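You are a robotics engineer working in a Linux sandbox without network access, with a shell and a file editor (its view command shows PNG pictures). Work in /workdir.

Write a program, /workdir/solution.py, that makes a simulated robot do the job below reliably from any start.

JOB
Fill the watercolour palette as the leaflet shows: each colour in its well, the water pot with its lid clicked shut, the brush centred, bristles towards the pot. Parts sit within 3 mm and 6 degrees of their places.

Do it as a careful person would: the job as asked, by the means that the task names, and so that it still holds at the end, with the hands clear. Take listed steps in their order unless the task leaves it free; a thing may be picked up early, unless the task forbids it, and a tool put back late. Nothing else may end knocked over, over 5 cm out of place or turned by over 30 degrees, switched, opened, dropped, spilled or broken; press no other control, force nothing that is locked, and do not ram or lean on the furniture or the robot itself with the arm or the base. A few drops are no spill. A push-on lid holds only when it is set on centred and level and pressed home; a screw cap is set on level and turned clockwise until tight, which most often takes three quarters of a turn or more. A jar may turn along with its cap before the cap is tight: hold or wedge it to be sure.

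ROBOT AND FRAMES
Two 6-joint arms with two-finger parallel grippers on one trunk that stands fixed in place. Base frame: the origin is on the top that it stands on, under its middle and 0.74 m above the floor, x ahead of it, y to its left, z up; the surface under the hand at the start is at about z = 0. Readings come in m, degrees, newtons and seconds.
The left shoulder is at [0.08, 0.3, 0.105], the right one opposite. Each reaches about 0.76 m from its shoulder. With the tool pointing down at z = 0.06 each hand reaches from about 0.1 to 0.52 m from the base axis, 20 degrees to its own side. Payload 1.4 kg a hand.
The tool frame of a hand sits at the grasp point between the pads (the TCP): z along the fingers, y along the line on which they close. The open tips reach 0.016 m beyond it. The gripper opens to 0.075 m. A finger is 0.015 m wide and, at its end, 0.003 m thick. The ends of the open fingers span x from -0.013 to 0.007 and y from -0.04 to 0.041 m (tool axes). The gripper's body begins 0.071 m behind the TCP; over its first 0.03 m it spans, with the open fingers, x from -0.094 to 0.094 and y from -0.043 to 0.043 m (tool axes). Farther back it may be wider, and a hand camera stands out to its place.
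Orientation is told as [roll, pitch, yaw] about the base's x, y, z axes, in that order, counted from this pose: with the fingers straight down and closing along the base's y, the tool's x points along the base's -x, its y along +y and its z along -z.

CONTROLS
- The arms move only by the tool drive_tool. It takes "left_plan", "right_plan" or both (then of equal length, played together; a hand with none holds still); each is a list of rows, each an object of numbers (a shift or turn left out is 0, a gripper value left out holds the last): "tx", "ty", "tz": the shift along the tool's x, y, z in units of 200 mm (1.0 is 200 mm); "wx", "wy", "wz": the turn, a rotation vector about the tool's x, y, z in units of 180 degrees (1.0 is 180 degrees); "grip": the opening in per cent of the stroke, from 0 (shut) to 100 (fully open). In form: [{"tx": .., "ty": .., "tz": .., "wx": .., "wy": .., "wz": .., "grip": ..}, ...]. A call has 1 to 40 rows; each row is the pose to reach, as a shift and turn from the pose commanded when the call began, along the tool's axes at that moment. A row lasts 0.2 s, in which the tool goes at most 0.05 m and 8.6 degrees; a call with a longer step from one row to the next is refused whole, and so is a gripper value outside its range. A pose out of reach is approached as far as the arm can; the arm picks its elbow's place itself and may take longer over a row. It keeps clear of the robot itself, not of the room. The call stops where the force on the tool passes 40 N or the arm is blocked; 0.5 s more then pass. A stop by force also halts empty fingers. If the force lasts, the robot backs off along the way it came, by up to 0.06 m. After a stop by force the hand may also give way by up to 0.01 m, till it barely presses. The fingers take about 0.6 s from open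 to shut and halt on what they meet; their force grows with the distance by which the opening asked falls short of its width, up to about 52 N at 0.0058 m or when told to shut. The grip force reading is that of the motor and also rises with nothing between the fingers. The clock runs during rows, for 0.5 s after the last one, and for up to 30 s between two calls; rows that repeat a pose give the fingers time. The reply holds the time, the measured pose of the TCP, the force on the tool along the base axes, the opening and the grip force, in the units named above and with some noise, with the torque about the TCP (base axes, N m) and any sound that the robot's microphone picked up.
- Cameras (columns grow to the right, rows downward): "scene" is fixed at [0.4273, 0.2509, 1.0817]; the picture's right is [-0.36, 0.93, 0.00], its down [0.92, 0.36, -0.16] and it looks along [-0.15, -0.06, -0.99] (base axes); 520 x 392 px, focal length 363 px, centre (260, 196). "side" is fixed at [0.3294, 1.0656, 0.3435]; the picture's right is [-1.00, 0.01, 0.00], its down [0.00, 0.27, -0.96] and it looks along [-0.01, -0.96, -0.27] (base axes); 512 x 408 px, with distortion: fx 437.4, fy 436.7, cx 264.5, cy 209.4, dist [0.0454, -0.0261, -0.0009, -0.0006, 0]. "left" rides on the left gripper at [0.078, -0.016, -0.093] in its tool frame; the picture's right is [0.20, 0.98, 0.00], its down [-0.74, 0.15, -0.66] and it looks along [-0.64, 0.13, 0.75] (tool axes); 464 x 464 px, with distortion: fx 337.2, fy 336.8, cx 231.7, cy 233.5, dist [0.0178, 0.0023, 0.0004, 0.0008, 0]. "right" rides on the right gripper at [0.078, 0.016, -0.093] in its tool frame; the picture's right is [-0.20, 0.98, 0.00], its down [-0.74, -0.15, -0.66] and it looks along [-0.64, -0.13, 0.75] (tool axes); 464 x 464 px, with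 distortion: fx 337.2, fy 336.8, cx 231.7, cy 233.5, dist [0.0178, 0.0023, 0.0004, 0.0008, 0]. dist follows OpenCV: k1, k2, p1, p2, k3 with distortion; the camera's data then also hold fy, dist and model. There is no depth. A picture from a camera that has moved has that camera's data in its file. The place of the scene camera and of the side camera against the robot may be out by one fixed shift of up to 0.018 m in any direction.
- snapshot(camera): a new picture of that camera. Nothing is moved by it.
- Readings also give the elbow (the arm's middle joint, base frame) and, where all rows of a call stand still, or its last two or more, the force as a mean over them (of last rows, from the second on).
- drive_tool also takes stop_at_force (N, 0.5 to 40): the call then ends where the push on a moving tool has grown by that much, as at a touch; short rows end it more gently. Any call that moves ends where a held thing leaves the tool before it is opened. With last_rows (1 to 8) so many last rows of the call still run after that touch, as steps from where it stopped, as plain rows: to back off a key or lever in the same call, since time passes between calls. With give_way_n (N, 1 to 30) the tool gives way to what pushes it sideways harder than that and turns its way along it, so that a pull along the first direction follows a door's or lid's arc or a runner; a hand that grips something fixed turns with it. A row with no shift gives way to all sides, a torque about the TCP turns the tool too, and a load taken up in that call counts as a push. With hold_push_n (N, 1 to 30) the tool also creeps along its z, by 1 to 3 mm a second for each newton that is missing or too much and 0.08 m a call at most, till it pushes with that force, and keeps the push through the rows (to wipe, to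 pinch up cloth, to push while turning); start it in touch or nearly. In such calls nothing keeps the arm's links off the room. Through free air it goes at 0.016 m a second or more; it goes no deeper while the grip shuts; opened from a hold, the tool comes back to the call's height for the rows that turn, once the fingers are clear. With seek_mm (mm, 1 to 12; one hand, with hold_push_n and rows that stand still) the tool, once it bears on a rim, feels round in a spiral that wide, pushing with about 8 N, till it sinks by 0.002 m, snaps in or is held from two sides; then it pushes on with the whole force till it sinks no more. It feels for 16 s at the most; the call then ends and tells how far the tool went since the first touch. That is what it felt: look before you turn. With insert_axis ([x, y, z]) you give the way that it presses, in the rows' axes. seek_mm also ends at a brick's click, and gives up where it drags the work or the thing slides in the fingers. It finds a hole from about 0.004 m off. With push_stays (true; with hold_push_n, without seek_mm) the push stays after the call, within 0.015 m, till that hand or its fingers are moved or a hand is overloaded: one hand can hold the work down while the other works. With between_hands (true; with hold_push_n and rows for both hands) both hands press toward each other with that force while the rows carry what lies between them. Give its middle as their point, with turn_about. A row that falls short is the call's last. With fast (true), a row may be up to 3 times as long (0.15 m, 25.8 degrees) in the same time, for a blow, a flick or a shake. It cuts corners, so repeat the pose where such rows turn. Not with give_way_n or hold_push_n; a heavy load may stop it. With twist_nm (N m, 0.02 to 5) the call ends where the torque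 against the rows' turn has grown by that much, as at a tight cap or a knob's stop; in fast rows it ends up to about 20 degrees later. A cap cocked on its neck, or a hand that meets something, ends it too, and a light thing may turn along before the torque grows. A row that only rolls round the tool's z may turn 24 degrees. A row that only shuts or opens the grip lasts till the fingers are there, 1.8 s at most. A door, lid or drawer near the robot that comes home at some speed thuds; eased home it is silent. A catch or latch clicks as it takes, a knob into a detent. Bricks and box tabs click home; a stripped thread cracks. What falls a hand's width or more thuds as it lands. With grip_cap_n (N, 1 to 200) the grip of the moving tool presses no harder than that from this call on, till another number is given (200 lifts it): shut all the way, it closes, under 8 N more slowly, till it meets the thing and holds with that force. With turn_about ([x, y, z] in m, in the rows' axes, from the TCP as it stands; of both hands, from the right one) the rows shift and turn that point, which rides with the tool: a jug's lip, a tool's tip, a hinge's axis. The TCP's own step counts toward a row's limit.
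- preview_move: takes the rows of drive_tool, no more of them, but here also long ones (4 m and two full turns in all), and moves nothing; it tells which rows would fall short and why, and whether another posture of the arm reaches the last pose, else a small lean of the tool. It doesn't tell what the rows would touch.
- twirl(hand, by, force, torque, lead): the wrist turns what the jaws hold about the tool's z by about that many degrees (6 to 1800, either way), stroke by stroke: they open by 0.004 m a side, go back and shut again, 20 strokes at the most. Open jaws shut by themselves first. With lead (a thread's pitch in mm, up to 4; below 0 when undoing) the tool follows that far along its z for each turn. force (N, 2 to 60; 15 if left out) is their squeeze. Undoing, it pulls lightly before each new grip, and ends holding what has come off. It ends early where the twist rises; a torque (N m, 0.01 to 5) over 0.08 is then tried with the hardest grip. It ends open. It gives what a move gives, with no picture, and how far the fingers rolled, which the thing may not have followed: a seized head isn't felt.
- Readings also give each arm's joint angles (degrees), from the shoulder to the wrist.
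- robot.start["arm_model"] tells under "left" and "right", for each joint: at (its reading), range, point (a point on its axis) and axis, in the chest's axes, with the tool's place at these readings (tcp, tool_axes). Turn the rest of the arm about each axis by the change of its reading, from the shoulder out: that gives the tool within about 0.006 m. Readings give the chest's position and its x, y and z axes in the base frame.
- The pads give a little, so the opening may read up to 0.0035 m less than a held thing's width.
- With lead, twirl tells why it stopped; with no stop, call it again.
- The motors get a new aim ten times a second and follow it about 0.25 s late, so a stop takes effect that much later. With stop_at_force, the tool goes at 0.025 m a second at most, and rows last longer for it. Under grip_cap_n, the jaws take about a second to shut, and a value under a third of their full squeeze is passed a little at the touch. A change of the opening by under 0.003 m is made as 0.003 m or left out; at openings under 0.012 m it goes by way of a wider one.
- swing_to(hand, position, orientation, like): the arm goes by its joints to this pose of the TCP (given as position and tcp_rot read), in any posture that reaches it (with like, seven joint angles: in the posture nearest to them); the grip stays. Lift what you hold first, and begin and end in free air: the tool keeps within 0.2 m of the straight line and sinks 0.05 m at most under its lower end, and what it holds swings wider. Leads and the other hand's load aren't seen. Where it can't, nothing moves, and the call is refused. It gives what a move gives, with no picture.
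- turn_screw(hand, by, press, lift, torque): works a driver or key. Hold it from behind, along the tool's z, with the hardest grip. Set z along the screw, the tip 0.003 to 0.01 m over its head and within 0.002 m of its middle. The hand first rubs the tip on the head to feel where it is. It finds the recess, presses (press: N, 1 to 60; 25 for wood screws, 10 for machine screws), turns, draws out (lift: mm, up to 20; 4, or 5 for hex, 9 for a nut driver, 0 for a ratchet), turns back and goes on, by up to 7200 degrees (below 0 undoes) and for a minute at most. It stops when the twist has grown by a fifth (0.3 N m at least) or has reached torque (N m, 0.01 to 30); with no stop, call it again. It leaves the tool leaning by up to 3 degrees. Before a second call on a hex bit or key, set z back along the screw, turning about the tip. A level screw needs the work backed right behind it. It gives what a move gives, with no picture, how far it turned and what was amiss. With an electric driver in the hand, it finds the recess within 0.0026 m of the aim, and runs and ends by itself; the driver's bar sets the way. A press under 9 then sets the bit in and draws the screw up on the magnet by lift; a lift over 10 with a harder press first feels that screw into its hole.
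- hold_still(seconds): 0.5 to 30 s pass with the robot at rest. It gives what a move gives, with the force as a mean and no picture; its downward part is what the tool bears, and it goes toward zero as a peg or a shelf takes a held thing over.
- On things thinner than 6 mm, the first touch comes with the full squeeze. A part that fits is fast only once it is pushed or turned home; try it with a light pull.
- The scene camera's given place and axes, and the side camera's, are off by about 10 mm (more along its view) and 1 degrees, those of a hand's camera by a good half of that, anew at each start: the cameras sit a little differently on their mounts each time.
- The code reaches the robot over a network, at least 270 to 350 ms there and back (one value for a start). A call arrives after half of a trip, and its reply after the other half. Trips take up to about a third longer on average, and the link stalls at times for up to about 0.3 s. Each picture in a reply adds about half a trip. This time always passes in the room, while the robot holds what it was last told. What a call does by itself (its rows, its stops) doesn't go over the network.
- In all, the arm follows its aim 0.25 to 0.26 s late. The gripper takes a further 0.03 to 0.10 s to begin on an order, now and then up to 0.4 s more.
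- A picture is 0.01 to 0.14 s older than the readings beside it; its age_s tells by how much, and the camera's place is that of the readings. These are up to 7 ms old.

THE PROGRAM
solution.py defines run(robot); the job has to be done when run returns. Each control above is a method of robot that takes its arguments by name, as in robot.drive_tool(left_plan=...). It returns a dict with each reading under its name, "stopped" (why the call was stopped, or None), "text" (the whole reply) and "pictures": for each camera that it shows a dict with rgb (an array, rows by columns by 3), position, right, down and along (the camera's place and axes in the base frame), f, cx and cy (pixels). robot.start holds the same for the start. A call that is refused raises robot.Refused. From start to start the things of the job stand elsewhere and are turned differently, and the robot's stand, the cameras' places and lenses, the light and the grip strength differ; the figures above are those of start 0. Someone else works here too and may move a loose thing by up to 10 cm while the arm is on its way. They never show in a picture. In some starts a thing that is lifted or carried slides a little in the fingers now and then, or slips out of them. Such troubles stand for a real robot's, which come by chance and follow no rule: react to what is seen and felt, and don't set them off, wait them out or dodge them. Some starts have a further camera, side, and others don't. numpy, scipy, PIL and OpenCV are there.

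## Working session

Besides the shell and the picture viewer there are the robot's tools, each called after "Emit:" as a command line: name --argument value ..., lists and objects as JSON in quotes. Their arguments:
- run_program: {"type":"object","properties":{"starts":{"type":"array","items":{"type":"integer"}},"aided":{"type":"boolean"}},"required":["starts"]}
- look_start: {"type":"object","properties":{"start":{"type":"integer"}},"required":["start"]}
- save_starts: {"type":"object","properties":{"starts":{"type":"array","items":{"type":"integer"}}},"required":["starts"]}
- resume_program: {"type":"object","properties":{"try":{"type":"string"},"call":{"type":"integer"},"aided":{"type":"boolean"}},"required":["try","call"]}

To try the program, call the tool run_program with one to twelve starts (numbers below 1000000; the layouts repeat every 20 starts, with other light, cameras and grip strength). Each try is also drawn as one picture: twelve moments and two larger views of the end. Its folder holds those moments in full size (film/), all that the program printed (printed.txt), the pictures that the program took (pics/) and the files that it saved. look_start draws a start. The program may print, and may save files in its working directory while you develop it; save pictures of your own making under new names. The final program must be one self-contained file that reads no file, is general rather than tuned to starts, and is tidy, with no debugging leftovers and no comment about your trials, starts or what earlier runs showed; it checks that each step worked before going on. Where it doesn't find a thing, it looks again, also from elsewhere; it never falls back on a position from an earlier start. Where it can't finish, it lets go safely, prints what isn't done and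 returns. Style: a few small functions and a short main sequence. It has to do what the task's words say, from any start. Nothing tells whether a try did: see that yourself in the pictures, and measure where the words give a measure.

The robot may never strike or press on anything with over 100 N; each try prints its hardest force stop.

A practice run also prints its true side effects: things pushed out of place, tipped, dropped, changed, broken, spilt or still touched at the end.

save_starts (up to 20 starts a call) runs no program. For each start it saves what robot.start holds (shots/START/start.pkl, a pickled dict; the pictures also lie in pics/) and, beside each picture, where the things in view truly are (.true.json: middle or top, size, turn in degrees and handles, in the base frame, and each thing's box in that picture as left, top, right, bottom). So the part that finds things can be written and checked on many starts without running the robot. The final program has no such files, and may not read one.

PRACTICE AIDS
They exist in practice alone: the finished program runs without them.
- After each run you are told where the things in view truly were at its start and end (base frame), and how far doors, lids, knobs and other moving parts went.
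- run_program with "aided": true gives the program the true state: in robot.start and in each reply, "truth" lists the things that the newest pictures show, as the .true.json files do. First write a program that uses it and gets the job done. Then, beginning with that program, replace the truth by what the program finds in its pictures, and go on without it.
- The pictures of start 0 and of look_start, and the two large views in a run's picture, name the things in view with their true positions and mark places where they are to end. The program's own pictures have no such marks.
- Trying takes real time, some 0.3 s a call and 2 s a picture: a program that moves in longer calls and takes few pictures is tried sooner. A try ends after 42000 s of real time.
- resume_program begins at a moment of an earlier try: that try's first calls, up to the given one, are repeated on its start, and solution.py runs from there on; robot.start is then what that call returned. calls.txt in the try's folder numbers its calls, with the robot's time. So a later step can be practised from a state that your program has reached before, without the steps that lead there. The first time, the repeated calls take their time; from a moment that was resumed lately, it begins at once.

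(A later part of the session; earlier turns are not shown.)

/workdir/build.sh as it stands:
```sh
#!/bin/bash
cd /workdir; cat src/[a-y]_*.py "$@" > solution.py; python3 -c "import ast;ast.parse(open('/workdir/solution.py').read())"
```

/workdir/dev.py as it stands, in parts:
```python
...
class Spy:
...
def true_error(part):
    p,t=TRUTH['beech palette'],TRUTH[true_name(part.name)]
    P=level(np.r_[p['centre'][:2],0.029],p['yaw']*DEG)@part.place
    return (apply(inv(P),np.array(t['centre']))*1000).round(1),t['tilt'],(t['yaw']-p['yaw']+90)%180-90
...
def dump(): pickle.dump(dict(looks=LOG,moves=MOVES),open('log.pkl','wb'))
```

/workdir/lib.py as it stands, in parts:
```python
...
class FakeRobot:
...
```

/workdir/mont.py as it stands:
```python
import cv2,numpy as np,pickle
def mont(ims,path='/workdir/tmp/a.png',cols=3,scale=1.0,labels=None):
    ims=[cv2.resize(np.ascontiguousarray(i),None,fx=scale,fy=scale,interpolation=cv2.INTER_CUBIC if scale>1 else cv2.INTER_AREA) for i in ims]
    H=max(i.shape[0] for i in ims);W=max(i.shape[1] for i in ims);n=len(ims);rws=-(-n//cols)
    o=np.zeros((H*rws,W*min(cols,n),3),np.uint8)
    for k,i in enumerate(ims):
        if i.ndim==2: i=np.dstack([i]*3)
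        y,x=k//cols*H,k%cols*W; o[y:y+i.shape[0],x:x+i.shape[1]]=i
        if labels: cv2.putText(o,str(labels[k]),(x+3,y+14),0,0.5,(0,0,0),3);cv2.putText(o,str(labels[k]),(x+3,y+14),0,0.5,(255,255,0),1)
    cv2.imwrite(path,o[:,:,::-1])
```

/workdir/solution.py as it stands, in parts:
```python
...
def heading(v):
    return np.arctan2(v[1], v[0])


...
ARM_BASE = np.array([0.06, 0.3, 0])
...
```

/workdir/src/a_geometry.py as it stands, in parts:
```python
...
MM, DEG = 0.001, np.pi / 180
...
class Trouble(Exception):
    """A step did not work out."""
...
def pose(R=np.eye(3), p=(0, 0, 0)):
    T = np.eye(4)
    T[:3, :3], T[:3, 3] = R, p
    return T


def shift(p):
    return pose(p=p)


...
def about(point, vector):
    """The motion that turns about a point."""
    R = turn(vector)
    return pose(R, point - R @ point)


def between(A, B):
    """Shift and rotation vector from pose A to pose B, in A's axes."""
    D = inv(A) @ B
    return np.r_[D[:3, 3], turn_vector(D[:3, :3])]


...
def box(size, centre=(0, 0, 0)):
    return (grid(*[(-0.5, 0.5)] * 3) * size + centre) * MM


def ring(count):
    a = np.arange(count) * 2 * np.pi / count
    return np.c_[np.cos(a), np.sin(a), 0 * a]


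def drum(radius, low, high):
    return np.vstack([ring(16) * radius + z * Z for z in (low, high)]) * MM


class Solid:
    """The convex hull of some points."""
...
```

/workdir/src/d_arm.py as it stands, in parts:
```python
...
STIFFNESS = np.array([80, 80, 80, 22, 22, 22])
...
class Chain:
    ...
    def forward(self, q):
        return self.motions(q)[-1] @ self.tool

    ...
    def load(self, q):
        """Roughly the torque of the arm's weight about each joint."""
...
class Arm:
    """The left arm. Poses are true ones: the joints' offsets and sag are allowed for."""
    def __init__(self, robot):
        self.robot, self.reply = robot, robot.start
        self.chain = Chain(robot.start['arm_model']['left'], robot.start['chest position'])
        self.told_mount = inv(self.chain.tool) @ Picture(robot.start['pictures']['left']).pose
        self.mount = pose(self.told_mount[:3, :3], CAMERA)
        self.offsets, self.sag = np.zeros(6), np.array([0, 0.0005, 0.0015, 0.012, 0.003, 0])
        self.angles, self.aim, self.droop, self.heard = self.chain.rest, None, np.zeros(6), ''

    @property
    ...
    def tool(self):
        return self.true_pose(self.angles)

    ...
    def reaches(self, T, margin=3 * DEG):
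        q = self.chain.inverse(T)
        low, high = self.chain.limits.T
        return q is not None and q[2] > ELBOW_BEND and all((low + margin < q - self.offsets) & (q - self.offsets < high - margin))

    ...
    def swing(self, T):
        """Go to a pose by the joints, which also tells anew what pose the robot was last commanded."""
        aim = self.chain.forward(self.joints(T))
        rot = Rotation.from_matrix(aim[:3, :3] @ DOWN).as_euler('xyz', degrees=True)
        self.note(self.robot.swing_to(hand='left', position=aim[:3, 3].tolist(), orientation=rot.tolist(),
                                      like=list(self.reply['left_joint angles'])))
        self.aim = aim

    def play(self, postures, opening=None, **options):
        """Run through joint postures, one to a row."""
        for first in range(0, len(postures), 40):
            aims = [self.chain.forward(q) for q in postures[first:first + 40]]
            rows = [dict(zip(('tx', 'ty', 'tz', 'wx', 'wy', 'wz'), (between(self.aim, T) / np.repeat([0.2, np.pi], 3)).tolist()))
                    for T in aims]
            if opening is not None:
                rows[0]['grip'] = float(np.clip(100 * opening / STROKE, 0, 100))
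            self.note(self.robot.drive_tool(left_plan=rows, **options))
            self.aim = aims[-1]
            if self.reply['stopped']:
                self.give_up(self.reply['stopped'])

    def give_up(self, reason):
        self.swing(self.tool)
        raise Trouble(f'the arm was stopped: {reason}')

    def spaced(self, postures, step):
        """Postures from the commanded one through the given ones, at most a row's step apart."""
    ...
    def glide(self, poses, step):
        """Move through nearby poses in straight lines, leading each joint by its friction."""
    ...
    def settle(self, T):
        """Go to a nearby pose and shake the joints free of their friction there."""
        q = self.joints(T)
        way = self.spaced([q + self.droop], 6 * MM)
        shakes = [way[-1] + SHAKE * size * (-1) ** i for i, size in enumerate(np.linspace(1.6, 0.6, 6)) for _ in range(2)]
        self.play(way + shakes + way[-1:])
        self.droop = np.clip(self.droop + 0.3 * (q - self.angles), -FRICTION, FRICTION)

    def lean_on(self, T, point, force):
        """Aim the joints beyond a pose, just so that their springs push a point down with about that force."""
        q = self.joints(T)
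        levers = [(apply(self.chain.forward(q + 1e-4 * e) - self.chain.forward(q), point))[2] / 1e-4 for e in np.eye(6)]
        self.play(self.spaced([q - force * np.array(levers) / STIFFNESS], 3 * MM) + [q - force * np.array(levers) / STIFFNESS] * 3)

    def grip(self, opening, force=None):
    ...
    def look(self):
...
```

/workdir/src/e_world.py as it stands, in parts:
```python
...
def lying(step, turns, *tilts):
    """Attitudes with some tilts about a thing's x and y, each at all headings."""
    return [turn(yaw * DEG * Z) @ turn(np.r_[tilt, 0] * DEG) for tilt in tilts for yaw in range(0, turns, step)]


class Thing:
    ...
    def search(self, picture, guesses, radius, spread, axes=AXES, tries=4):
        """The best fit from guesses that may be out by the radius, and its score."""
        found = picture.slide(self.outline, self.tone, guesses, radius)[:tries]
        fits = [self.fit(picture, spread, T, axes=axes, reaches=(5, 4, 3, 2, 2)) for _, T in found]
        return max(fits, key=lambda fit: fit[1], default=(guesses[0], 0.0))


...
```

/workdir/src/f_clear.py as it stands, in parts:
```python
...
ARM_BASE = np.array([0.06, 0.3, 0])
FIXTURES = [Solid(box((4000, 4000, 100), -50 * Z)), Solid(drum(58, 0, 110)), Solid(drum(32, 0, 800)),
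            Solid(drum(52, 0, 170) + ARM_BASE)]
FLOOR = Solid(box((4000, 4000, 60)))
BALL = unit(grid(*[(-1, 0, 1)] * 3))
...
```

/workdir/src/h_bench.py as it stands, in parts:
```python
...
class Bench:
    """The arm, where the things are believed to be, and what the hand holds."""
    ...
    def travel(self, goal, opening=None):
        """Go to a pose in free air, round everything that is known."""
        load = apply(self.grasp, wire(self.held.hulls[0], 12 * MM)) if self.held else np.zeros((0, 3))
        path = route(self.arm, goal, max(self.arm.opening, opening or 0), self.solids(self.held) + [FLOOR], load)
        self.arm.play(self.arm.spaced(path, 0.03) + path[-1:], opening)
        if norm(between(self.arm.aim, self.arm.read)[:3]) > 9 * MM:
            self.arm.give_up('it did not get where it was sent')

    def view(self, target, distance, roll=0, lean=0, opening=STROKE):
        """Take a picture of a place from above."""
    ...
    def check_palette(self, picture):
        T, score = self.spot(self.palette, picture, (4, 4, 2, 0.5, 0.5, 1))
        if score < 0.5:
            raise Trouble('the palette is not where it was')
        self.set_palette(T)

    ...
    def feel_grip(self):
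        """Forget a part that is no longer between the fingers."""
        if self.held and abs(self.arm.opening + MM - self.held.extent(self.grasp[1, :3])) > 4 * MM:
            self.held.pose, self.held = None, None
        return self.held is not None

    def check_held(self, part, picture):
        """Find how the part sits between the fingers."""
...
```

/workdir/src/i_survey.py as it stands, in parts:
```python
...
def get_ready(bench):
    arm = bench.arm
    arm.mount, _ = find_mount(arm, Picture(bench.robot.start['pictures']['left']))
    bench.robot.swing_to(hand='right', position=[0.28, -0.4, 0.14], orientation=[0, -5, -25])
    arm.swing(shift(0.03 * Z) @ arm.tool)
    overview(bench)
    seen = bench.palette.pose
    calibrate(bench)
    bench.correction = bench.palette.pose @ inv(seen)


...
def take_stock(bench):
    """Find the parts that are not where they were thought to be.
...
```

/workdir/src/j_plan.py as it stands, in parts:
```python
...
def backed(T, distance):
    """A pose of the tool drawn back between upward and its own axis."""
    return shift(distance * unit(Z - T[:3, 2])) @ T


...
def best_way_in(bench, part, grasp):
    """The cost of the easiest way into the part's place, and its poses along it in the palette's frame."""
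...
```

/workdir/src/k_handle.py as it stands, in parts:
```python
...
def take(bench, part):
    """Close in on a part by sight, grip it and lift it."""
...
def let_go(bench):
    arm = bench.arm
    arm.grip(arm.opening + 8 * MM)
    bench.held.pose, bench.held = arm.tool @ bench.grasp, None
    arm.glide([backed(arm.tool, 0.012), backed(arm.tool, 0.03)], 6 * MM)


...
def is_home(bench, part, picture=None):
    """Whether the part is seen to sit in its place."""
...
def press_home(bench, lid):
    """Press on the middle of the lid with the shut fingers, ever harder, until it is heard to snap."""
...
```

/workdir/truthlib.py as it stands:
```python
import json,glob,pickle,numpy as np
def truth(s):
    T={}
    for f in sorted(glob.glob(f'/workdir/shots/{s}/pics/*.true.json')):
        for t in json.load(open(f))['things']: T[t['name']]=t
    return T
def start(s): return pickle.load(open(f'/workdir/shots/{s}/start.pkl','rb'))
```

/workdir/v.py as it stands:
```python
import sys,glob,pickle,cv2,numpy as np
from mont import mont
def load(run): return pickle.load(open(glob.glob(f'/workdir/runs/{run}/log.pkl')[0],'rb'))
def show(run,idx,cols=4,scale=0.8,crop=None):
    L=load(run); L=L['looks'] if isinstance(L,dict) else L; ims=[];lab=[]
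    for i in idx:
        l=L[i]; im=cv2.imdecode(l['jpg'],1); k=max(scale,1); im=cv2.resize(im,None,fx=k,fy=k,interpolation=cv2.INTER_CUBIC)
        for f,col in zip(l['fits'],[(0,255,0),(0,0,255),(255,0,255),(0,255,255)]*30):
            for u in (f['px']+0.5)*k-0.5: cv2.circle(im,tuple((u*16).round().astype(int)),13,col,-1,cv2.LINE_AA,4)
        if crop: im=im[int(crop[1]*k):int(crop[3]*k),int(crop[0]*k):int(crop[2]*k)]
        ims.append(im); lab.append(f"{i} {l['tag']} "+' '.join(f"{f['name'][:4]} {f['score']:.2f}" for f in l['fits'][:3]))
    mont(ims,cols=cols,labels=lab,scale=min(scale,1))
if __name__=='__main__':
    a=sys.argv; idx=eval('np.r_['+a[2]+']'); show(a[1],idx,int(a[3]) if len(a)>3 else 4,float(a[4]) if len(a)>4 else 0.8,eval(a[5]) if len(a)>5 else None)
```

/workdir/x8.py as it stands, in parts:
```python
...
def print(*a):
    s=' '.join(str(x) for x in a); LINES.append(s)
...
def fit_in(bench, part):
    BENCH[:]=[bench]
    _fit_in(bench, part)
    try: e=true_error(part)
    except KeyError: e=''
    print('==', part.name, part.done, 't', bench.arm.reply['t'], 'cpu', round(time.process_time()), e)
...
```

View /workdir/tmp/a.png

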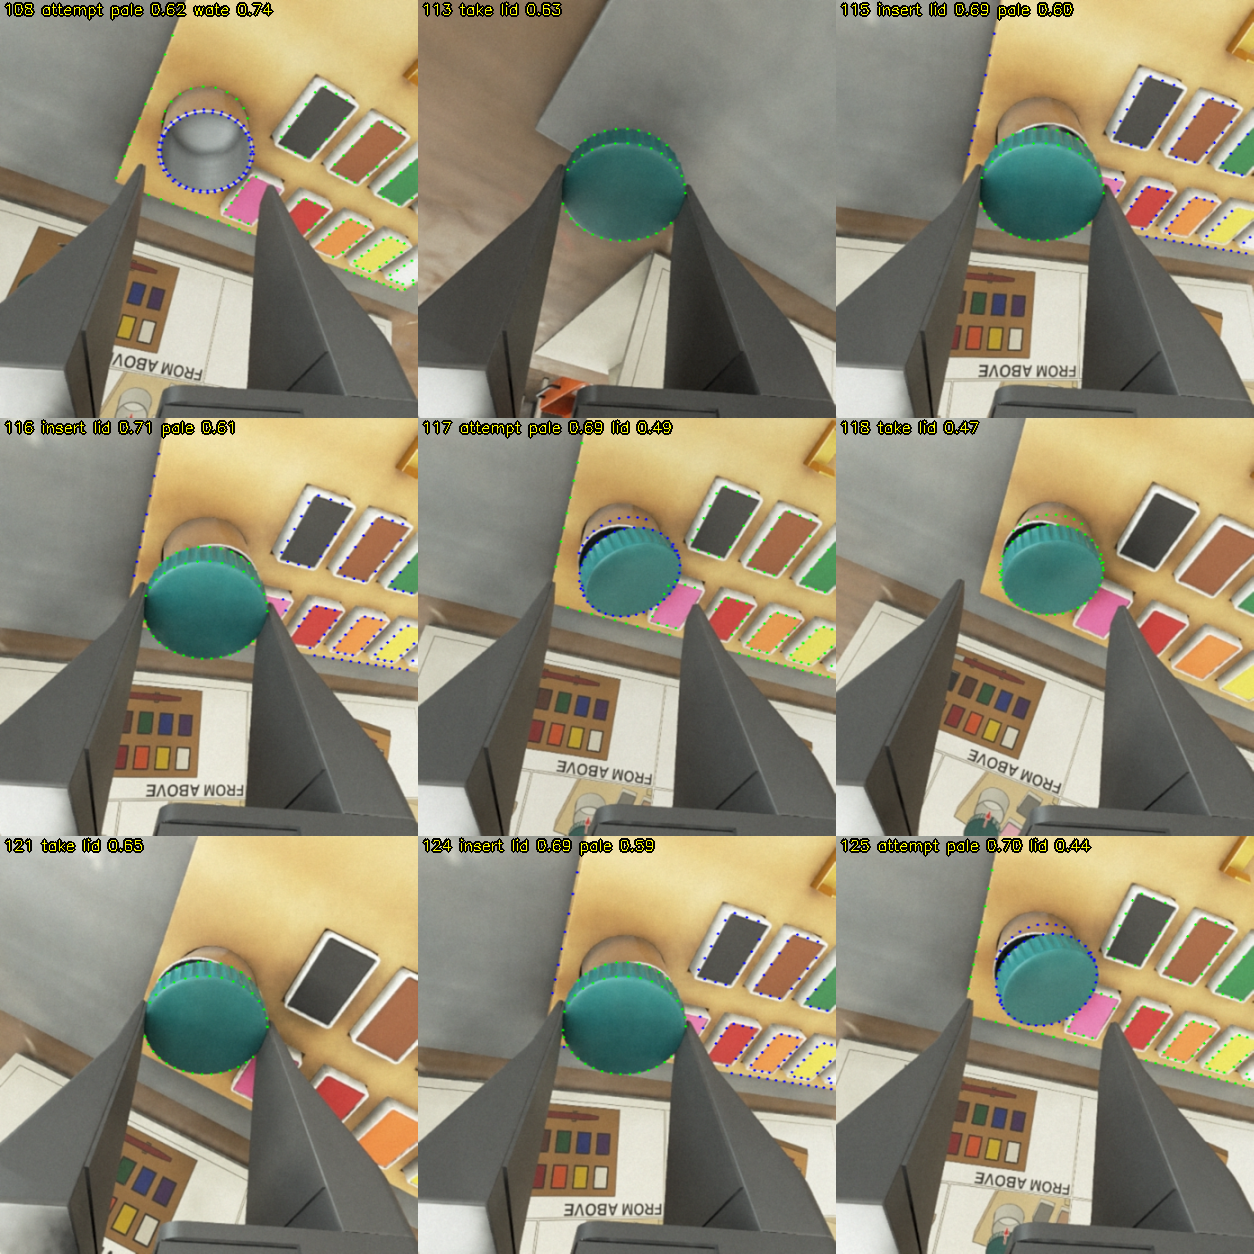

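```bash
cd /workdir && cat > t22.py <<'EOF'
from lib import *
import sys
run=sys.argv[1]; st=int(run.split('start')[1])
L=load(run); arm=Arm(FakeRobot(st%20))
lo,hi=int(sys.argv[2]),int(sys.argv[3])
for m in L['moves']:
    if lo<=m['look']<=hi:
        A=arm.chain.forward(m['postures'][-1]); B=arm.chain.forward(m['q1'])
        print(m['look'],m['tag'],len(m['postures']),'aim',(A[:3,3]*1000).round(0),'err',((B-A)[:3,3]*1000).round(1),'dq',np.degrees(m['q1']-m['postures'][-1]).round(1),'q',np.degrees(m['q1']).round(0),m['f'])
EOF
python3 t22.py 014_start1 113 141
```

```text
113 grip 2 aim [ 262. -103.   34.] err [-0.4  1.  -2.1] dq [-0.   0.1  0.4 -0.2 -0.  -0.1] q [60. 52. 51. 76. 90. 40.] [-0.2, 0.0, -0.3]
113 glide 3 aim [ 262. -101.   53.] err [ 0.5 -2.   2.2] dq [ 0.1 -0.3 -0.  -0.4 -0.   0.1] q [60. 52. 45. 81. 90. 40.] [-1.6, 1.9, -1.4]
114 travel 9 aim [334.  81. 116.] err [-0.4 -2.4 -2.7] dq [ 0.1  0.8 -0.5  0.2 -0.5  0.3] q [42. 27. 73. 79. 97.  5.] [1.6, -1.1, 0.9]
115 settle 18 aim [336.  83.  90.] err [-0.  -0.3 -0.8] dq [ 0.   0.1  0.  -0.1  0.1  0.2] q [41. 27. 79. 73. 97.  4.] [1.3, -0.3, -0.2]
116 settle 14 aim [336.  82.  88.] err [-1.2 -0.9 -1.7] dq [ 0.3  0.2  0.2 -0.1  0.1  0.1] q [41. 27. 81. 72. 97.  4.] [-3.3, 3.2, -2.1]
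117 glide 30 aim [338.  85.  69.] err [4.6 1.5 6.3] dq [-0.4 -0.6 -0.7  0.2  0.4 -0.4] q [37. 27. 82. 70. 90. -0.] [2.8, -0.9, 3.5]
117 grip 2 aim [338.  85.  69.] err [1.9 2.1 4.4] dq [-0.3 -0.7 -0.1  0.2  0.3 -0.3] q [37. 27. 82. 70. 90. -0.] [1.2, -0.1, -0.3]
117 glide 5 aim [341.  89. 108.] err [ 0.1  0.7 -3.7] dq [-0.   0.5  0.2 -0.1  0.1  0. ] q [37. 27. 76. 77. 90. -0.] [0.5, -0.1, -0.1]
118 travel 3 aim [347.  95. 103.] err [-0.9  0.4  1.8] dq [ 0.1 -0.4  0.1  0.1  0.2  0.1] q [30. 28. 75. 77. 78. -5.] [-6.0, 1.7, -2.6]
119 settle 17 aim [347.  95.  83.] err [-0.6 -0.3  0.4] dq [ 0.  -0.1  0.1 -0.1 -0.1  0.2] q [30. 28. 79. 73. 76. -7.] [-1.6, 2.2, -0.3]
120 settle 15 aim [349.  92.  73.] err [-0.5 -1.3 -1.2] dq [ 0.1  0.2  0.  -0.1 -0.1  0.1] q [30. 42. 64. 87. 75. -6.] [-5.0, 3.1, -1.6]
121 grip 2 aim [349.  92.  73.] err [-0.2 -0.5 -0.1] dq [ 0.   0.1 -0.1  0.  -0.1 -0.1] q [30. 42. 64. 87. 75. -6.] [-0.3, -0.8, 0.1]
121 glide 3 aim [353.  95.  93.] err [ -4.3  -2.7 -16.2] dq [ 0.5 -1.   5.4 -4.6 -0.3  0.6] q [29. 42. 63. 88. 75. -6.] [-1.5, 1.3, -0.3]
122 travel 5 aim [335.  81. 116.] err [ -4.1  -0.3 -16. ] dq [ 0.3 -1.   5.  -4.2 -0.4  0.1] q [41. 26. 79. 74. 96.  4.] [1.2, -1.1, -0.9]
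122 travel 24 aim [170. 623. 142.] err [-0.6  1.1 -0.2] dq [-0.   0.3 -0.4  0.2  0.3 -0.1] q [-71.  26.  69.  85.  91.   1.] [0.5, -1.4, -1.4]
122 travel 24 aim [335.  82. 114.] err [-0.5 -1.   1.3] dq [ 0.1 -0.1 -0.1  0.1 -0.2 -0. ] q [41. 26. 74. 78. 97.  4.] [0.1, -0.3, 1.1]
123 settle 18 aim [336.  82.  89.] err [ 0.2  0.2 -1.3] dq [-0.  -0.   0.3 -0.3  0.   0. ] q [41. 27. 80. 72. 97.  4.] [-1.3, 0.3, -0.6]
124 settle 14 aim [335.  82.  89.] err [ 0.3  0.7 -1.4] dq [-0.1  0.3 -0.1  0.1 -0.  -0. ] q [41. 27. 79. 73. 97.  4.] [1.3, -0.9, -0.9]
125 glide 30 aim [339.  85.  69.] err [4.8 1.6 6.2] dq [-0.4 -0.6 -0.7  0.1  0.5 -0.5] q [37. 28. 81. 70. 91.  0.] [1.7, -0.5, 3.2]
125 grip 2 aim [339.  85.  69.] err [5.2 2.1 6.5] dq [-0.4 -0.6 -0.7  0.2  0.7 -0.5] q [37. 28. 81. 70. 91.  0.] [0.5, 1.2, -0.2]
125 glide 5 aim [343.  87. 111.] err [-0.3 -0.  -3.9] dq [-0.   0.4  0.4 -0.3 -0.1 -0.1] q [37. 27. 75. 77. 91.  0.] [-0.3, 1.8, -1.0]
126 travel 24 aim [170. 623. 142.] err [-0.   0.2 -2.2] dq [ 0.1  0.3  0.2 -0.1  0.4  0.2] q [-71.  26.  70.  85.  91.   2.] [-2.0, -3.5, -1.8]
126 travel 4 aim [153. 571.  77.] err [-2.6 -1.9 -1.9] dq [-0.1 -0.3  0.9 -0.4  0.3 -0.3] q [-71.  23.  91.  76.  91.   2.] [-0.7, -3.8, -1.4]
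127 travel 7 aim [ 48. 465.  77.] err [-0.5 -0.2 -0. ] dq [ 0.1  0.2 -0.1  0.1  0.2 -0.2] q [-94.  -3. 121.  72.  91.   2.] [0.3, 2.0, 1.2]
128 travel 51 aim [  -5. -302.  126.] err [124.8  37.5   6.3] dq [-12.5  -5.9   5.    4.8   0.2  -6.9] q [79. 34. 71. 38. 90. 93.] [-0.2, 1.1, -0.8]
128 travel 9 aim [  -5. -281.  107.] err [125.7  16.3  25.3] dq [-13.8  -7.5   8.7   2.7  -0.6  42.1] q [79. 34. 71. 38. 90. 93.] [0.2, -0.9, 0.7]
128 travel 27 aim [  53. -279.  104.] err [66.7 15.2 28.5] dq [-15.9  -3.5  -1.2   8.5  -2.  165. ] q [79. 34. 71. 38. 90. 93.] [0.6, -0.3, -0.6]
128 travel 45 aim [574. 491. 102.] err [0.  0.  3.9] dq [-0.1 -0.8  0.9 -0.6 -0.4  0.3] q [-25.  52.  37.  70.  89.  74.] [0.4, 1.0, 0.3]
129 travel 45 aim [  99. -309.   95.] err [96.8 59.9 20.9] dq [-10.   -9.    8.9   2.4  -0.6  14. ] q [ 81.  44.  51.  55.  92. -82.] [0.4, -7.5, 3.1]
129 travel 5 aim [ 100. -270.  113.] err [91.2 19.7  5.3] dq [ -8.2  -8.   15.   -5.1   0.3 -32. ] q [ 81.  45.  50.  56.  92. -79.] [0.6, 3.0, -0.4]
129 travel 5 aim [ 116. -274.  113.] err [76.5 22.8  5.6] dq [ -7.8  11.5 -28.5  28.8   0.3  18. ] q [ 81.  45.  51.  55.  92. -80.] [1.0, -9.8, 1.3]
129 travel 6 aim [ 100. -257.   97.] err [89.6  5.5 16.6] dq [ -8.1   9.3 -22.1  24.4  -0.  -30.8] q [ 82.  44.  52.  54.  92. -78.] [-0.8, 2.9, -2.2]
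129 travel 49 aim [620. 463. 100.] err [-429.3 -717.2   99.2] dq [ 102.6   -5.6  -10.5    7.5    3.8 -176.5] q [ 82.  38.  49.  54.  93. -78.] [-0.4, -0.2, -1.3]
129 travel 41 aim [602. 485.  95.] err [-410.5 -738.5  106.1] dq [ 95.5  -2.9 -16.6  10.9   0.2  17.5] q [ 82.  38.  49.  54.  93. -78.] [-0.8, 0.7, 0.0]
129 travel 38 aim [592. 434. 120.] err [-400.  -688.    81.6] dq [  99.4   -4.8   -3.6   -0.3    2.1 -129.3] q [ 82.  38.  49.  54.  93. -78.] [0.2, -1.7, 0.3]
129 travel 38 aim [556. 435.  76.] err [-364.5 -687.6  129.6] dq [ 96.7 -12.    2.7  -9.7   1.2 -81.7] q [ 82.  37.  48.  55.  93. -78.] [0.4, 2.9, -3.9]
129 travel 81 aim [170. 623. 142.] err [ 294.2 -743.    92.4] dq [122.   24.7 -50.7 -12.7   1.  -92.3] q [ 51.  50.  19.  72.  92. -91.] [-1.1, 0.2, -0.3]
129 travel 43 aim [170. 623. 142.] err [ 1.2  2.6 -0.5] dq [ 0.2  0.4 -0.5 -0.2  0.2 -0.2] q [-71.  26.  69.  85.  91.   1.] [0.8, 2.3, 0.0]
129 travel 4 aim [155. 573.  77.] err [-1.1 -0.1 -0.8] dq [-0.1  0.4 -0.2  0.3  0.2 -0.2] q [-71.  24.  89.  77.  91.   2.] [-1.8, -3.8, -1.2]
130 travel 7 aim [ 48. 465.  77.] err [2.  0.5 0.9] dq [ 0.7  0.5 -0.5  0.5  0.1  0.3] q [-93.  -3. 121.  72.  91.   2.] [0.2, 1.9, -0.3]
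131 travel 51 aim [  -5. -302.  126.] err [126.   36.3   6. ] dq [-12.6  -5.6   4.6   4.7   0.1  -7. ] q [79. 34. 71. 38. 90. 93.] [0.4, 2.0, -0.2]
131 travel 9 aim [  -5. -281.  107.] err [126.1  15.2  24.7] dq [-13.8  -7.1   8.3   2.8  -0.7  41.8] q [79. 34. 70. 38. 90. 93.] [0.4, -4.5, 1.3]
131 travel 27 aim [  53. -279.  104.] err [67.4 14.  27.3] dq [-15.9  -3.   -1.8   8.7  -2.  164.7] q [79. 34. 70. 38. 90. 92.] [-0.1, -0.2, 0.1]
131 travel 45 aim [574. 491. 102.] err [-0.5  0.9  5.6] dq [-0.2 -0.6  0.1 -0.  -0.3 -0. ] q [-25.  52.  37.  70.  89.  73.] [0.5, -0.1, 0.4]
132 travel 41 aim [  71. -320.  100.] err [108.6  59.5  27.7] dq [-11.3 -12.6  14.7   1.    0.5  -2.5] q [73. 45. 48. 59. 90. 96.] [-1.0, 3.4, -0.8]
132 travel 28 aim [ 109. -277.  118.] err [32.8 34.4 -6.2] dq [-11.7  -2.4   2.6   2.   -1.6 119.3] q [78. 46. 46. 59. 90. 47.] [1.1, -2.0, 0.6]
132 travel 10 aim [  70. -254.   95.] err [71.7 11.7 16.9] dq [-11.1   9.9 -24.2  26.8  -1.3  44.5] q [78. 46. 46. 59. 90. 47.] [-1.0, 9.8, -3.3]
132 travel 13 aim [  84. -252.   94.] err [57.1 10.4 16.3] dq [-11.6  10.8 -26.1  27.9  -1.7  68.7] q [78. 46. 46. 59. 90. 46.] [1.0, 0.7, -1.2]
132 travel 44 aim [620. 465. 100.] err [ 0.2 -2.3  4.2] dq [ 0.2 -0.8  0.7 -0.5 -0.2  0.2] q [-21.  43.  60.  46.  89.  98.] [5.8, 3.1, 1.6]
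133 travel 9 aim [573. 449.  99.] err [0.1 0.7 1.1] dq [-0.2 -0.2  0.2 -0.1 -0.3  0.3] q [-20.  53.  34.  72.  90.  50.] [-3.4, -0.7, -0.8]
134 travel 25 aim [615. 563.  95.] err [ 0.  -1.1  3.6] dq [ 0.2 -0.2 -0.4  0.5  0.3  0.1] q [-20.  55.  39.  55.  93. -96.] [-2.9, -1.3, -1.1]
135 travel 24 aim [343.  46. 105.] err [ 1.7  1.4 -2.3] dq [-0.2  0.1  0.4 -0.4  0.2 -0.6] q [42. 35. 64. 81. 91.  2.] [2.1, -1.0, -0.4]
136 travel 8 aim [367. 232. 105.] err [ 0.4 -0.1 -1.1] dq [ 0.1  0.6 -0.4  0.3  0.  -0.2] q [13. 19. 87. 74. 91.  2.] [5.0, -1.7, 1.9]
137 travel 4 aim [419. 280. 105.] err [-1.4 -1.   0.5] dq [ 0.2 -0.5  0.7 -0.3  0.1 -0. ] q [ 3. 29. 73. 78. 91.  2.] [-6.6, 0.2, -2.8]
138 travel 15 aim [332. -67.  78.] err [-0.7  1.1  2.1] dq [-0.1 -0.4  0.2  0.2 -0.3 -0.1] q [53. 44. 53. 72. 91.  2.] [-0.4, 1.7, -0.1]
139 travel 33 aim [149. 562.  79.] err [-0.2  0.6  0.6] dq [ 0.   0.4 -0.5  0.4  0.2  0. ] q [-62.   5. 109.  65.  91. -65.] [-1.0, -2.7, -1.1]
140 travel 7 aim [ 47. 452.  79.] err [0.3 2.2 0.5] dq [ 0.2  0.  -0.1 -0.3  0.2 -0.1] q [-79. -23. 133.  69.  91. -59.] [0.6, 0.3, -0.3]
141 travel 50 aim [  57. -305.  125.] err [144.6  54.2  18.6] dq [-14.5  -8.8  10.    1.3  -0.4   3.4] q [ 80.  44.  46.  61.  91. -94.] [-1.2, 2.3, -1.0]
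141 travel 28 aim [  -5. -302.  126.] err [174.   60.1  -3. ] dq [  -9.3    4.2  -16.3   22.6    1.2 -155.5] q [ 83.  44.  50.  56.  91. -55.] [-1.1, -3.4, 1.0]
141 travel 16 aim [  -5. -281.  107.] err [174.4  38.8  15.9] dq [ -10.5    2.6  -12.6   20.4    0.5 -106.4] q [ 83.  44.  50.  56.  91. -55.] [-0.3, -2.9, 0.2]
141 travel 44 aim [554. 511.  99.] err [-384.4 -756.3   41.7] dq [100.8  -4.4   1.1  -8.5  -1.   14.9] q [ 83.  43.  47.  57.  91. -55.] [0.2, -1.4, 0.6]
141 travel 41 aim [539. 528. 134.] err [-369.  -773.3    5.8] dq [103.1   3.3  -5.6  -9.4  -0.2  42. ] q [ 83.  43.  47.  57.  91. -55.] [0.2, 0.0, 0.0]
141 travel 39 aim [525. 491. 123.] err [-354.7 -736.2   17.4] dq [102.7  -4.2   8.8 -16.3  -0.3 -33.2] q [ 83.  43.  47.  57.  91. -55.] [-0.1, 2.4, -1.1]
141 travel 39 aim [509. 500. 112.] err [-339.9 -744.5   27.9] dq [102.4  16.2 -31.3  13.6  -0.8  -8.5] q [ 83.  43.  47.  57.  91. -55.] [0.7, -7.3, 2.3]
141 travel 43 aim [566. 491. 100.] err [-396.9 -736.    38.8] dq [ 108.4   11.4  -30.7   17.9    2.2 -153.2] q [ 83.  43.  47.  57.  91. -55.] [-0.2, -2.0, 1.8]
141 travel 8 aim [  97. -308.   95.] err [73.6 63.  44.2] dq [-8.8 -9.   2.7  5.  -1.6 40.2] q [ 82.  43.  47.  57.  91. -56.] [-1.9, 9.5, -3.8]
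141 travel 8 aim [ 164. -302.   96.] err [ 7.  54.3 42.5] dq [-1.2 -7.9  1.5  5.   2.3 42.9] q [ 83.  44.  47.  57.  91. -59.] [-0.5, 6.0, -1.4]
141 travel 10 aim [  75. -290.   79.] err [95.9 42.1 60.4] dq [ -6.   -3.1  -9.6  21.4  -0.2 -61.2] q [ 83.  44.  46.  57.  91. -59.] [-0.5, -0.1, 0.0]
141 travel 10 aim [  70. -254.   95.] err [101.4   6.1  44.9] dq [ -6.6   7.3 -23.7  25.   -0.7 -61. ] q [ 83.  44.  46.  57.  91. -59.] [0.3, -1.1, 0.4]
141 travel 43 aim [602. 487.  95.] err [-430.8 -735.2   44.5] dq [ 96.6   3.2 -18.5  13.8  -1.5  36.8] q [ 83.  44.  47.  57.  91. -59.] [0.8, -2.0, 0.3]
141 travel 41 aim [564. 478. 113.] err [-392.4 -726.3   26.6] dq [ 98.1   5.4 -13.8   6.9  -0.9 -11.8] q [ 83.  44.  47.  57.  91. -59.] [0.5, 0.5, -0.1]
141 travel 42 aim [616. 461.  97.] err [-432.7 -727.1   33.4] dq [ 102.5    1.2   -9.5    5.1    2.5 -133.1] q [ 82.  48.  42.  56.  92. -59.] [0.0, 1.5, -0.7]
141 travel 82 aim [170. 623. 142.] err [ 276.7 -796.5   35.6] dq [ 126.9   32.   -51.2  -14.9    3.1 -106.9] q [  56.   57.   18.   70.   94. -105.] [0.0, 0.5, -0.3]
141 travel 35 aim [311. 255.  66.] err [ 0.4 -0.8  3.2] dq [ 0.4 -0.5 -0.3  0.4  0.3  0.1] q [  3.   5. 112.  64.  89.  47.] [0.4, -0.6, 0.0]
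```

```bash
cd /workdir && python3 - <<'EOF'
from lib import *
import json
P=[]
for n in range(20):
    t=json.load(open(glob.glob(f'shots/{n}/pics/*scene.true.json')[0]))
    items=t if isinstance(t,list) else t.get('things',t)
    if n==0: print(type(t), str(t)[:600])
    break
s=start(0); m=s['arm_model']['left']; print(m['range']); print(s['arm_model']['right']['point'])
EOF
cat truthlib.py; cat x6.py | head -70
```

```text
<class 'dict'> {'time_s': 0.0, 'things': [{'name': 'beech palette', 'centre': [0.375, 0.163, 0.028], 'size': [0.25, 0.15, 0.037], 'yaw': -135.0, 'tilt': 0, 'foot_top_z': [0.009, 0.046], 'box': [196, 180, 270, 280]}, {'name': 'white watercolour pan', 'centre': [0.192, 0.006, 0.016], 'size': [0.024, 0.036, 0.014], 'yaw': 26.0, 'tilt': 0, 'foot_top_z': [0.009, 0.023], 'box': [204, 150, 217, 159]}, {'name': 'yellow watercolour pan', 'centre': [0.689, 0.328, 0.011], 'size': [0.024, 0.036, 0.014], 'yaw': 3.0, 'tilt': 14, 'foot_top_z': [0.0, 0.023], 'box': [243, 349, 258, 362]}, {'name': 'orange watercolour pan', '
[[-148.0, 173.0], [-88.0, 118.0], [0.0, 0.0], [2.0, 175.0], [-88.0, 88.0], [2.0, 178.0], [-118.0, 118.0]]
[[0.06, -0.3, -0.0409], [0.08, -0.2998, 0.0], [0.08, -0.2998, 0.0], [0.1972, -0.299, 0.2366], [0.4486, -0.2971, 0.2572], [0.485, -0.2969, 0.1816], [0.4441, -0.297, 0.148]]
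import json,glob,pickle,numpy as np
def truth(s):
    T={}
    for f in sorted(glob.glob(f'/workdir/shots/{s}/pics/*.true.json')):
        for t in json.load(open(f))['things']: T[t['name']]=t
    return T
def start(s): return pickle.load(open(f'/workdir/shots/{s}/start.pkl','rb'))
def do(b,part):
    print(part.name); find(b,part) if not isinstance(part,Brush) else None
    if isinstance(part,Brush):
        p=b.view(part.pose[:3,3],0.2); part.pose,sc=b.spot(part,p,(10,10,1.5,0.1,1,5),0.02,[part.pose])
    t=time.process_time()
    opts=ways_to_take(b,part); best=min([(c+best_way_in(b,part,g)[0],g,o) for c,g,o in opts[:6]],key=lambda o:o[0],default=(np.inf,))
    print('  options',len(opts),'cost',best[0],'cpu',round(time.process_time()-t,1))
    take(b,part,*best[1:]); print('  opening',b.arm.opening,b.arm.reply['left_gripper_force'])
    insert(b,part); p=b.arm.look(); part.pose,sc=b.spot(part,p,(3,3,3,8,8,4),0.01); e=true_error(part); print('  TRUE',e,b.arm.reply['t'])
    part.done=True
def run(robot):
    b=setup(robot); arm=b.arm; K0=set(arm.reply)
    try:
        pot,lid,brush=b.parts[10:]
        do(b,pot); do(b,lid); print(TRUTH['teal pot lid'],TRUTH['steel water pot'])
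        top=apply(lid.pose,6*MM*Z); R=stance(top,8,0); T=pose(R,top)@shift(-TIP)
        b.travel(backed(T,0.03),0); p=arm.look(); lid.pose,sc=b.spot(lid,p,(3,3,3,8,8,4),0.01); top=apply(lid.pose,6*MM*Z); T=pose(R,top)@shift(-TIP)
        arm.glide([backed(T,0.004)])
        for d in (0,4,8,12,16,20,24,28,32):
            arm.lean_on(T,TIP,d); print(d,(inv(T)@arm.tool@shift(TIP))[:3,3]*1000-TIP*1000,arm.reply['left_ft_force'],np.degrees(arm.chain.inverse(arm.aim)-arm.angles),[k for k in arm.reply if k not in K0],[l for l in arm.reply['text'].split('\n') if not l.startswith(('left','right','chest','t:'))])
            if arm.reply['left_ft_force'][2]>30 or arm.reply['stopped']: break
        arm.lean_on(T,TIP,0)
        arm.glide([backed(T,0.04)]); arm.grip(STROKE); p=arm.look(); lid.pose,sc=b.spot(lid,p,(3,3,3,8,8,4),0.01); print('  TRUE',true_error(lid),TRUTH['teal pot lid'])
        do(b,brush)
    except Trouble as e: print('TROUBLE',e)
    finally: dump()
```

```bash
cd /workdir && stat -c '%y %n' solution.py runs/014_start1/* | head -12; python3 - <<'EOF'
from lib import *
P=[]
for n in range(20):
    T=truth(n)
    for k,t in T.items():
        if 'pan' in k or 'pot' in k or 'brush' in k:
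            p=np.array(t['centre']); P.append((np.degrees(heading(p-ARM_BASE)),norm((p-ARM_BASE)[:2]),p[0],p[1],n))
P=np.array(P)
for j,nm in enumerate(('heading','dist','x','y')):
    o=np.argsort(P[:,j]); print(nm,P[o[:4]],P[o[-3:]],sep='\n')
print(truth(0)['teal pot lid'],truth(0)['steel water pot'])
EOF
```

```text
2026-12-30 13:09:09.028178243 +0000 solution.py
1970-01-01 00:00:00.000000000 +0000 runs/014_start1/calls.txt
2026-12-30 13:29:08.880235603 +0000 runs/014_start1/film
1970-01-01 00:00:00.000000000 +0000 runs/014_start1/film.png
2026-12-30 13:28:38.656234158 +0000 runs/014_start1/log.pkl
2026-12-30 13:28:38.663452784 +0000 runs/014_start1/log.txt
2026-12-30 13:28:35.121583026 +0000 runs/014_start1/pics
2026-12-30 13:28:38.663452784 +0000 runs/014_start1/printed.txt
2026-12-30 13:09:54.175916860 +0000 runs/014_start1/solution.py
heading
[[-83.37   0.13   0.07   0.17  17.  ]
 [-82.23   0.27   0.1    0.03   7.  ]
 [-81.9    0.28   0.1    0.02   0.  ]
 [-80.75   0.22   0.1    0.08   4.  ]]
[[34.4   0.27  0.28  0.45  6.  ]
 [37.31  0.31  0.31  0.49 18.  ]
 [48.27  0.26  0.23  0.49 17.  ]]
dist
[[-67.93   0.12   0.1    0.19  11.  ]
 [-83.37   0.13   0.07   0.17  17.  ]
 [-66.35   0.13   0.11   0.18  13.  ]
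 [-65.95   0.13   0.11   0.18  19.  ]]
[[-0.45  0.64  0.7   0.29  6.  ]
 [-0.09  0.64  0.7   0.3  11.  ]
 [ 0.71  0.64  0.7   0.31 13.  ]]
x
[[-83.37   0.13   0.07   0.17  17.  ]
 [-77.52   0.13   0.09   0.17   1.  ]
 [-80.75   0.22   0.1    0.08   4.  ]
 [-75.96   0.15   0.1    0.15  14.  ]]
[[-0.45  0.64  0.7   0.29  6.  ]
 [-0.09  0.64  0.7   0.3  11.  ]
 [ 0.71  0.64  0.7   0.31 13.  ]]
y
[[-69.76   0.49   0.23  -0.16   0.  ]
 [-70.37   0.49   0.22  -0.16   3.  ]
 [-68.     0.49   0.24  -0.15   6.  ]
 [-68.2    0.48   0.24  -0.14  15.  ]]
[[23.63  0.49  0.51  0.5   8.  ]
 [24.64  0.52  0.53  0.52 12.  ]
 [30.87  0.51  0.5   0.56 19.  ]]
{'name': 'teal pot lid', 'centre': [0.23, -0.161, 0.011], 'size': [0.05, 0.05, 0.012], 'yaw': 155.0, 'tilt': 11, 'foot_top_z': [-0.002, 0.023], 'box': [287, 205, 304, 210]} {'name': 'steel water pot', 'centre': [0.266, -0.01, 0.027], 'size': [0.044, 0.044, 0.036], 'yaw': 131.0, 'tilt': 0, 'foot_top_z': [0.009, 0.045], 'box': [278, 208, 295, 226]}
```

```bash
cd /workdir && python3 - <<'EOF'
import re
def sub(f,a,b):
    s=open(f).read(); assert a in s,(f,a); open(f,'w').write(s.replace(a,b,1))
f='src/d_arm.py'
sub(f,"""        self.angles, self.aim, self.droop, self.heard = self.chain.rest, None, np.zeros(6), ''
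""","""        self.angles, self.droop, self.heard = self.chain.rest, np.zeros(6), ''
        self.aim, self.adrift = self.chain.tool, True
""")
sub(f,"""        self.aim = aim

    def play(self, postures, opening=None, **options):
        \"\"\"Run through joint postures, one to a row.\"\"\"
        for first in range(0, len(postures), 40):
            aims = [self.chain.forward(q) for q in postures[first:first + 40]]
""","""        self.aim, self.adrift = aim, False

    def play(self, postures, opening=None, slack=20 * MM, **options):
        \"\"\"Run through joint postures, one to a row, and end within the slack of the last one.\"\"\"
        postures = np.clip(postures, *(self.chain.limits.T + [[DEG / 2], [-DEG / 2]]))
        for first in range(0, len(postures), 40):
            aims = [self.chain.forward(q) for q in postures[first:first + 40]]
""")
sub(f,"""            if self.reply['stopped']:
                self.give_up(self.reply['stopped'])

    def give_up(self, reason):
        self.swing(self.tool)
        raise Trouble(f'the arm was stopped: {reason}')
""","""            if self.reply['stopped'] or norm(between(self.aim, self.read)[:3]) > slack:
                self.aim, self.adrift = self.read, True
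                raise Trouble(self.reply['stopped'] or 'the arm did not get where it was sent')
""")
sub(f,"""        self.play(self.spaced([q - force * np.array(levers) / STIFFNESS], 3 * MM) + [q - force * np.array(levers) / STIFFNESS] * 3)
""","""        beyond = q - force * np.array(levers) / STIFFNESS
        self.play(self.spaced([beyond], 3 * MM) + [beyond] * 3, slack=np.inf)
""")
f='src/h_bench.py'
sub(f,"""path[-1:], opening)
        if norm(between(self.arm.aim, self.arm.read)[:3]) > 9 * MM:
            self.arm.give_up('it did not get where it was sent')
""","""path[-1:], opening, slack=10 * MM)
        if self.arm.adrift:
            self.arm.swing(goal)
""")
f='src/f_clear.py'
sub(f,"""FIXTURES = [Solid(box((4000, 4000, 100), -50 * Z)), Solid(drum(58, 0, 110)), Solid(drum(32, 0, 800)),
            Solid(drum(52, 0, 170) + ARM_BASE)]
""","""RIGHT_BASE, RIGHT_REST = np.array([0.06, -0.3, 0]), np.array([0.24, -0.48, 0.14])
FIXTURES = [Solid(corners) for corners in (
    box((4000, 4000, 100), -50 * Z), drum(58, 0, 110), drum(52, 0, 170) + ARM_BASE,
    np.vstack([drum(32, 0, 800), drum(75, 0, 400) + RIGHT_BASE]),
    np.vstack([drum(75, 0, 400) + RIGHT_BASE, drum(80, -20, 260) + RIGHT_REST]))]
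""")
f='src/i_survey.py'
sub(f,"position=[0.28, -0.4, 0.14], orientation=[0, -5, -25])","position=RIGHT_REST.tolist(), orientation=[0, -5, -45])")
EOF
cat > x9.py <<'EOF'
import builtins, traceback
LINES=[]
def print(*a):
    LINES.append(' '.join(str(x) for x in a))
def lid_path(lid, side, theta, steps, off):
    tilt, e = np.cross(Z, side) * theta * DEG, (23 * side - 6 * Z) * MM
    return [lid.place @ shift((side * a + Z * up + off) * MM) @ about(e, tilt * sh) for a, up, sh in steps]
V={'old':(7,((3,15,1),(3,6,1),(-5,6,1),(-5,3,0),(-.5,0,0))),
   'A':(12,((4,14,1),(4,1,1),(-2,1,1),(-2,-1,.4),(-1,-3,0),(0,-3,0))),
   'B':(12,((4,14,1),(4,1,1),(-5,1,1),(-5,-1,.4),(-2,-3,0),(0,-3,0))),
   'C':(7,((3,14,1),(3,1,1),(-2,0,1),(-2,-2,0),(0,-3,0)))}
def state(b):
    l,p=true_error(b.parts[11]),true_error(b.parts[10])
    return f'lid {l[0]} {l[1]} pot {p[0]} {p[1]} F {b.arm.reply["left_ft_force"]}'
def run(robot):
    b=Bench(Spy(robot)); arm=b.arm; t0=time.time()
    try:
        get_ready(b); take_stock(b); pot,lid=b.parts[10:12]
        fit_in(b,pot); print('POT',true_error(pot),time.time()-t0)
        rng=np.random.default_rng(int(abs(b.palette.pose[0,3])*1e4))
        for k,name in enumerate(['old','A','B','C','A','B','C','A','B','C']):
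          try:
            if lid.pose is None:
                t=TRUTH['teal pot lid']; lid.pose=shift(t['centre']); pic=b.view(np.array(t['centre']),0.15)
                lid.pose,sc=lid.search(pic,[pose(R,t['centre']) for R in lying(30,360,(0,0),(12,0),(22,0))],0.01,lid.doubt,tries=12); print('refound',sc)
            b.tried=[]; take(b,lid)
            _,p0=best_way_in(b,lid,b.grasp); twin=inv(lid.place)@p0[-1]; twin[:3,3]=0
            side=ring(8)[rng.integers(8)]; a=rng.uniform(0,6.28); off=np.array([np.cos(a),np.sin(a),0])*(1.2 if k>3 else 0)
            path=[T@twin for T in lid_path(lid,side,*V[name],off)]
            tool_at=lambda T: b.palette.pose@T@inv(b.grasp)
            if not all(arm.reaches(tool_at(T)) for T in path): side=-side; path=[T@twin for T in lid_path(lid,side,*V[name],off)]
            print('TRIAL',name,'side',side,'off',off,'closing',(inv(b.palette.pose)@tool_at(path[-1]))[:3,1])
            b.travel(backed(tool_at(path[0]),0.02))
            for _ in range(3):
                pic=arm.look(); b.check_held(lid,pic); b.check_palette(pic)
                err=between(path[0],inv(b.palette.pose)@lid.pose)[:3]
                if norm(err)<1.8*MM: break
                arm.settle(tool_at(path[0]))
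            print('  seen',(inv(b.palette.pose@lid.place)@lid.pose)[:3,3]*1000,'want',(inv(lid.place)@path[0])[:3,3]*1000,state(b))
            for T in path[1:]:
                arm.glide([tool_at(T)],1.5*MM); print('  want',(inv(lid.place)@T)[:3,3]*1000,'think',(inv(b.palette.pose@lid.place)@arm.tool@b.grasp)[:3,3]*1000,state(b))
            let_go(b); print('RESULT',name,state(b)); print('HOME',is_home(b,lid,arm.look()))
          except Trouble as e: print('TROUBLE',e); b.feel_grip()
        print('press',press_home(b,lid),state(b))
        r=robot.drive_tool(left_plan=[dict(tz=-0.2*i) for i in range(1,14)]); print({k:v for k,v in r.items() if not k.startswith(('left','right','pict','truth','chest'))})
    except Exception: print(traceback.format_exc())
    finally:
        dump(); open('log.txt','w').write('\n'.join(LINES)+'\n')
        builtins.print('\n'.join([l for l in LINES if l.startswith(('RESULT','TROUBLE','Trace'))][-12:]),time.time()-t0)
EOF
./build.sh dev.py x9.py
```

```text
(no output)
```

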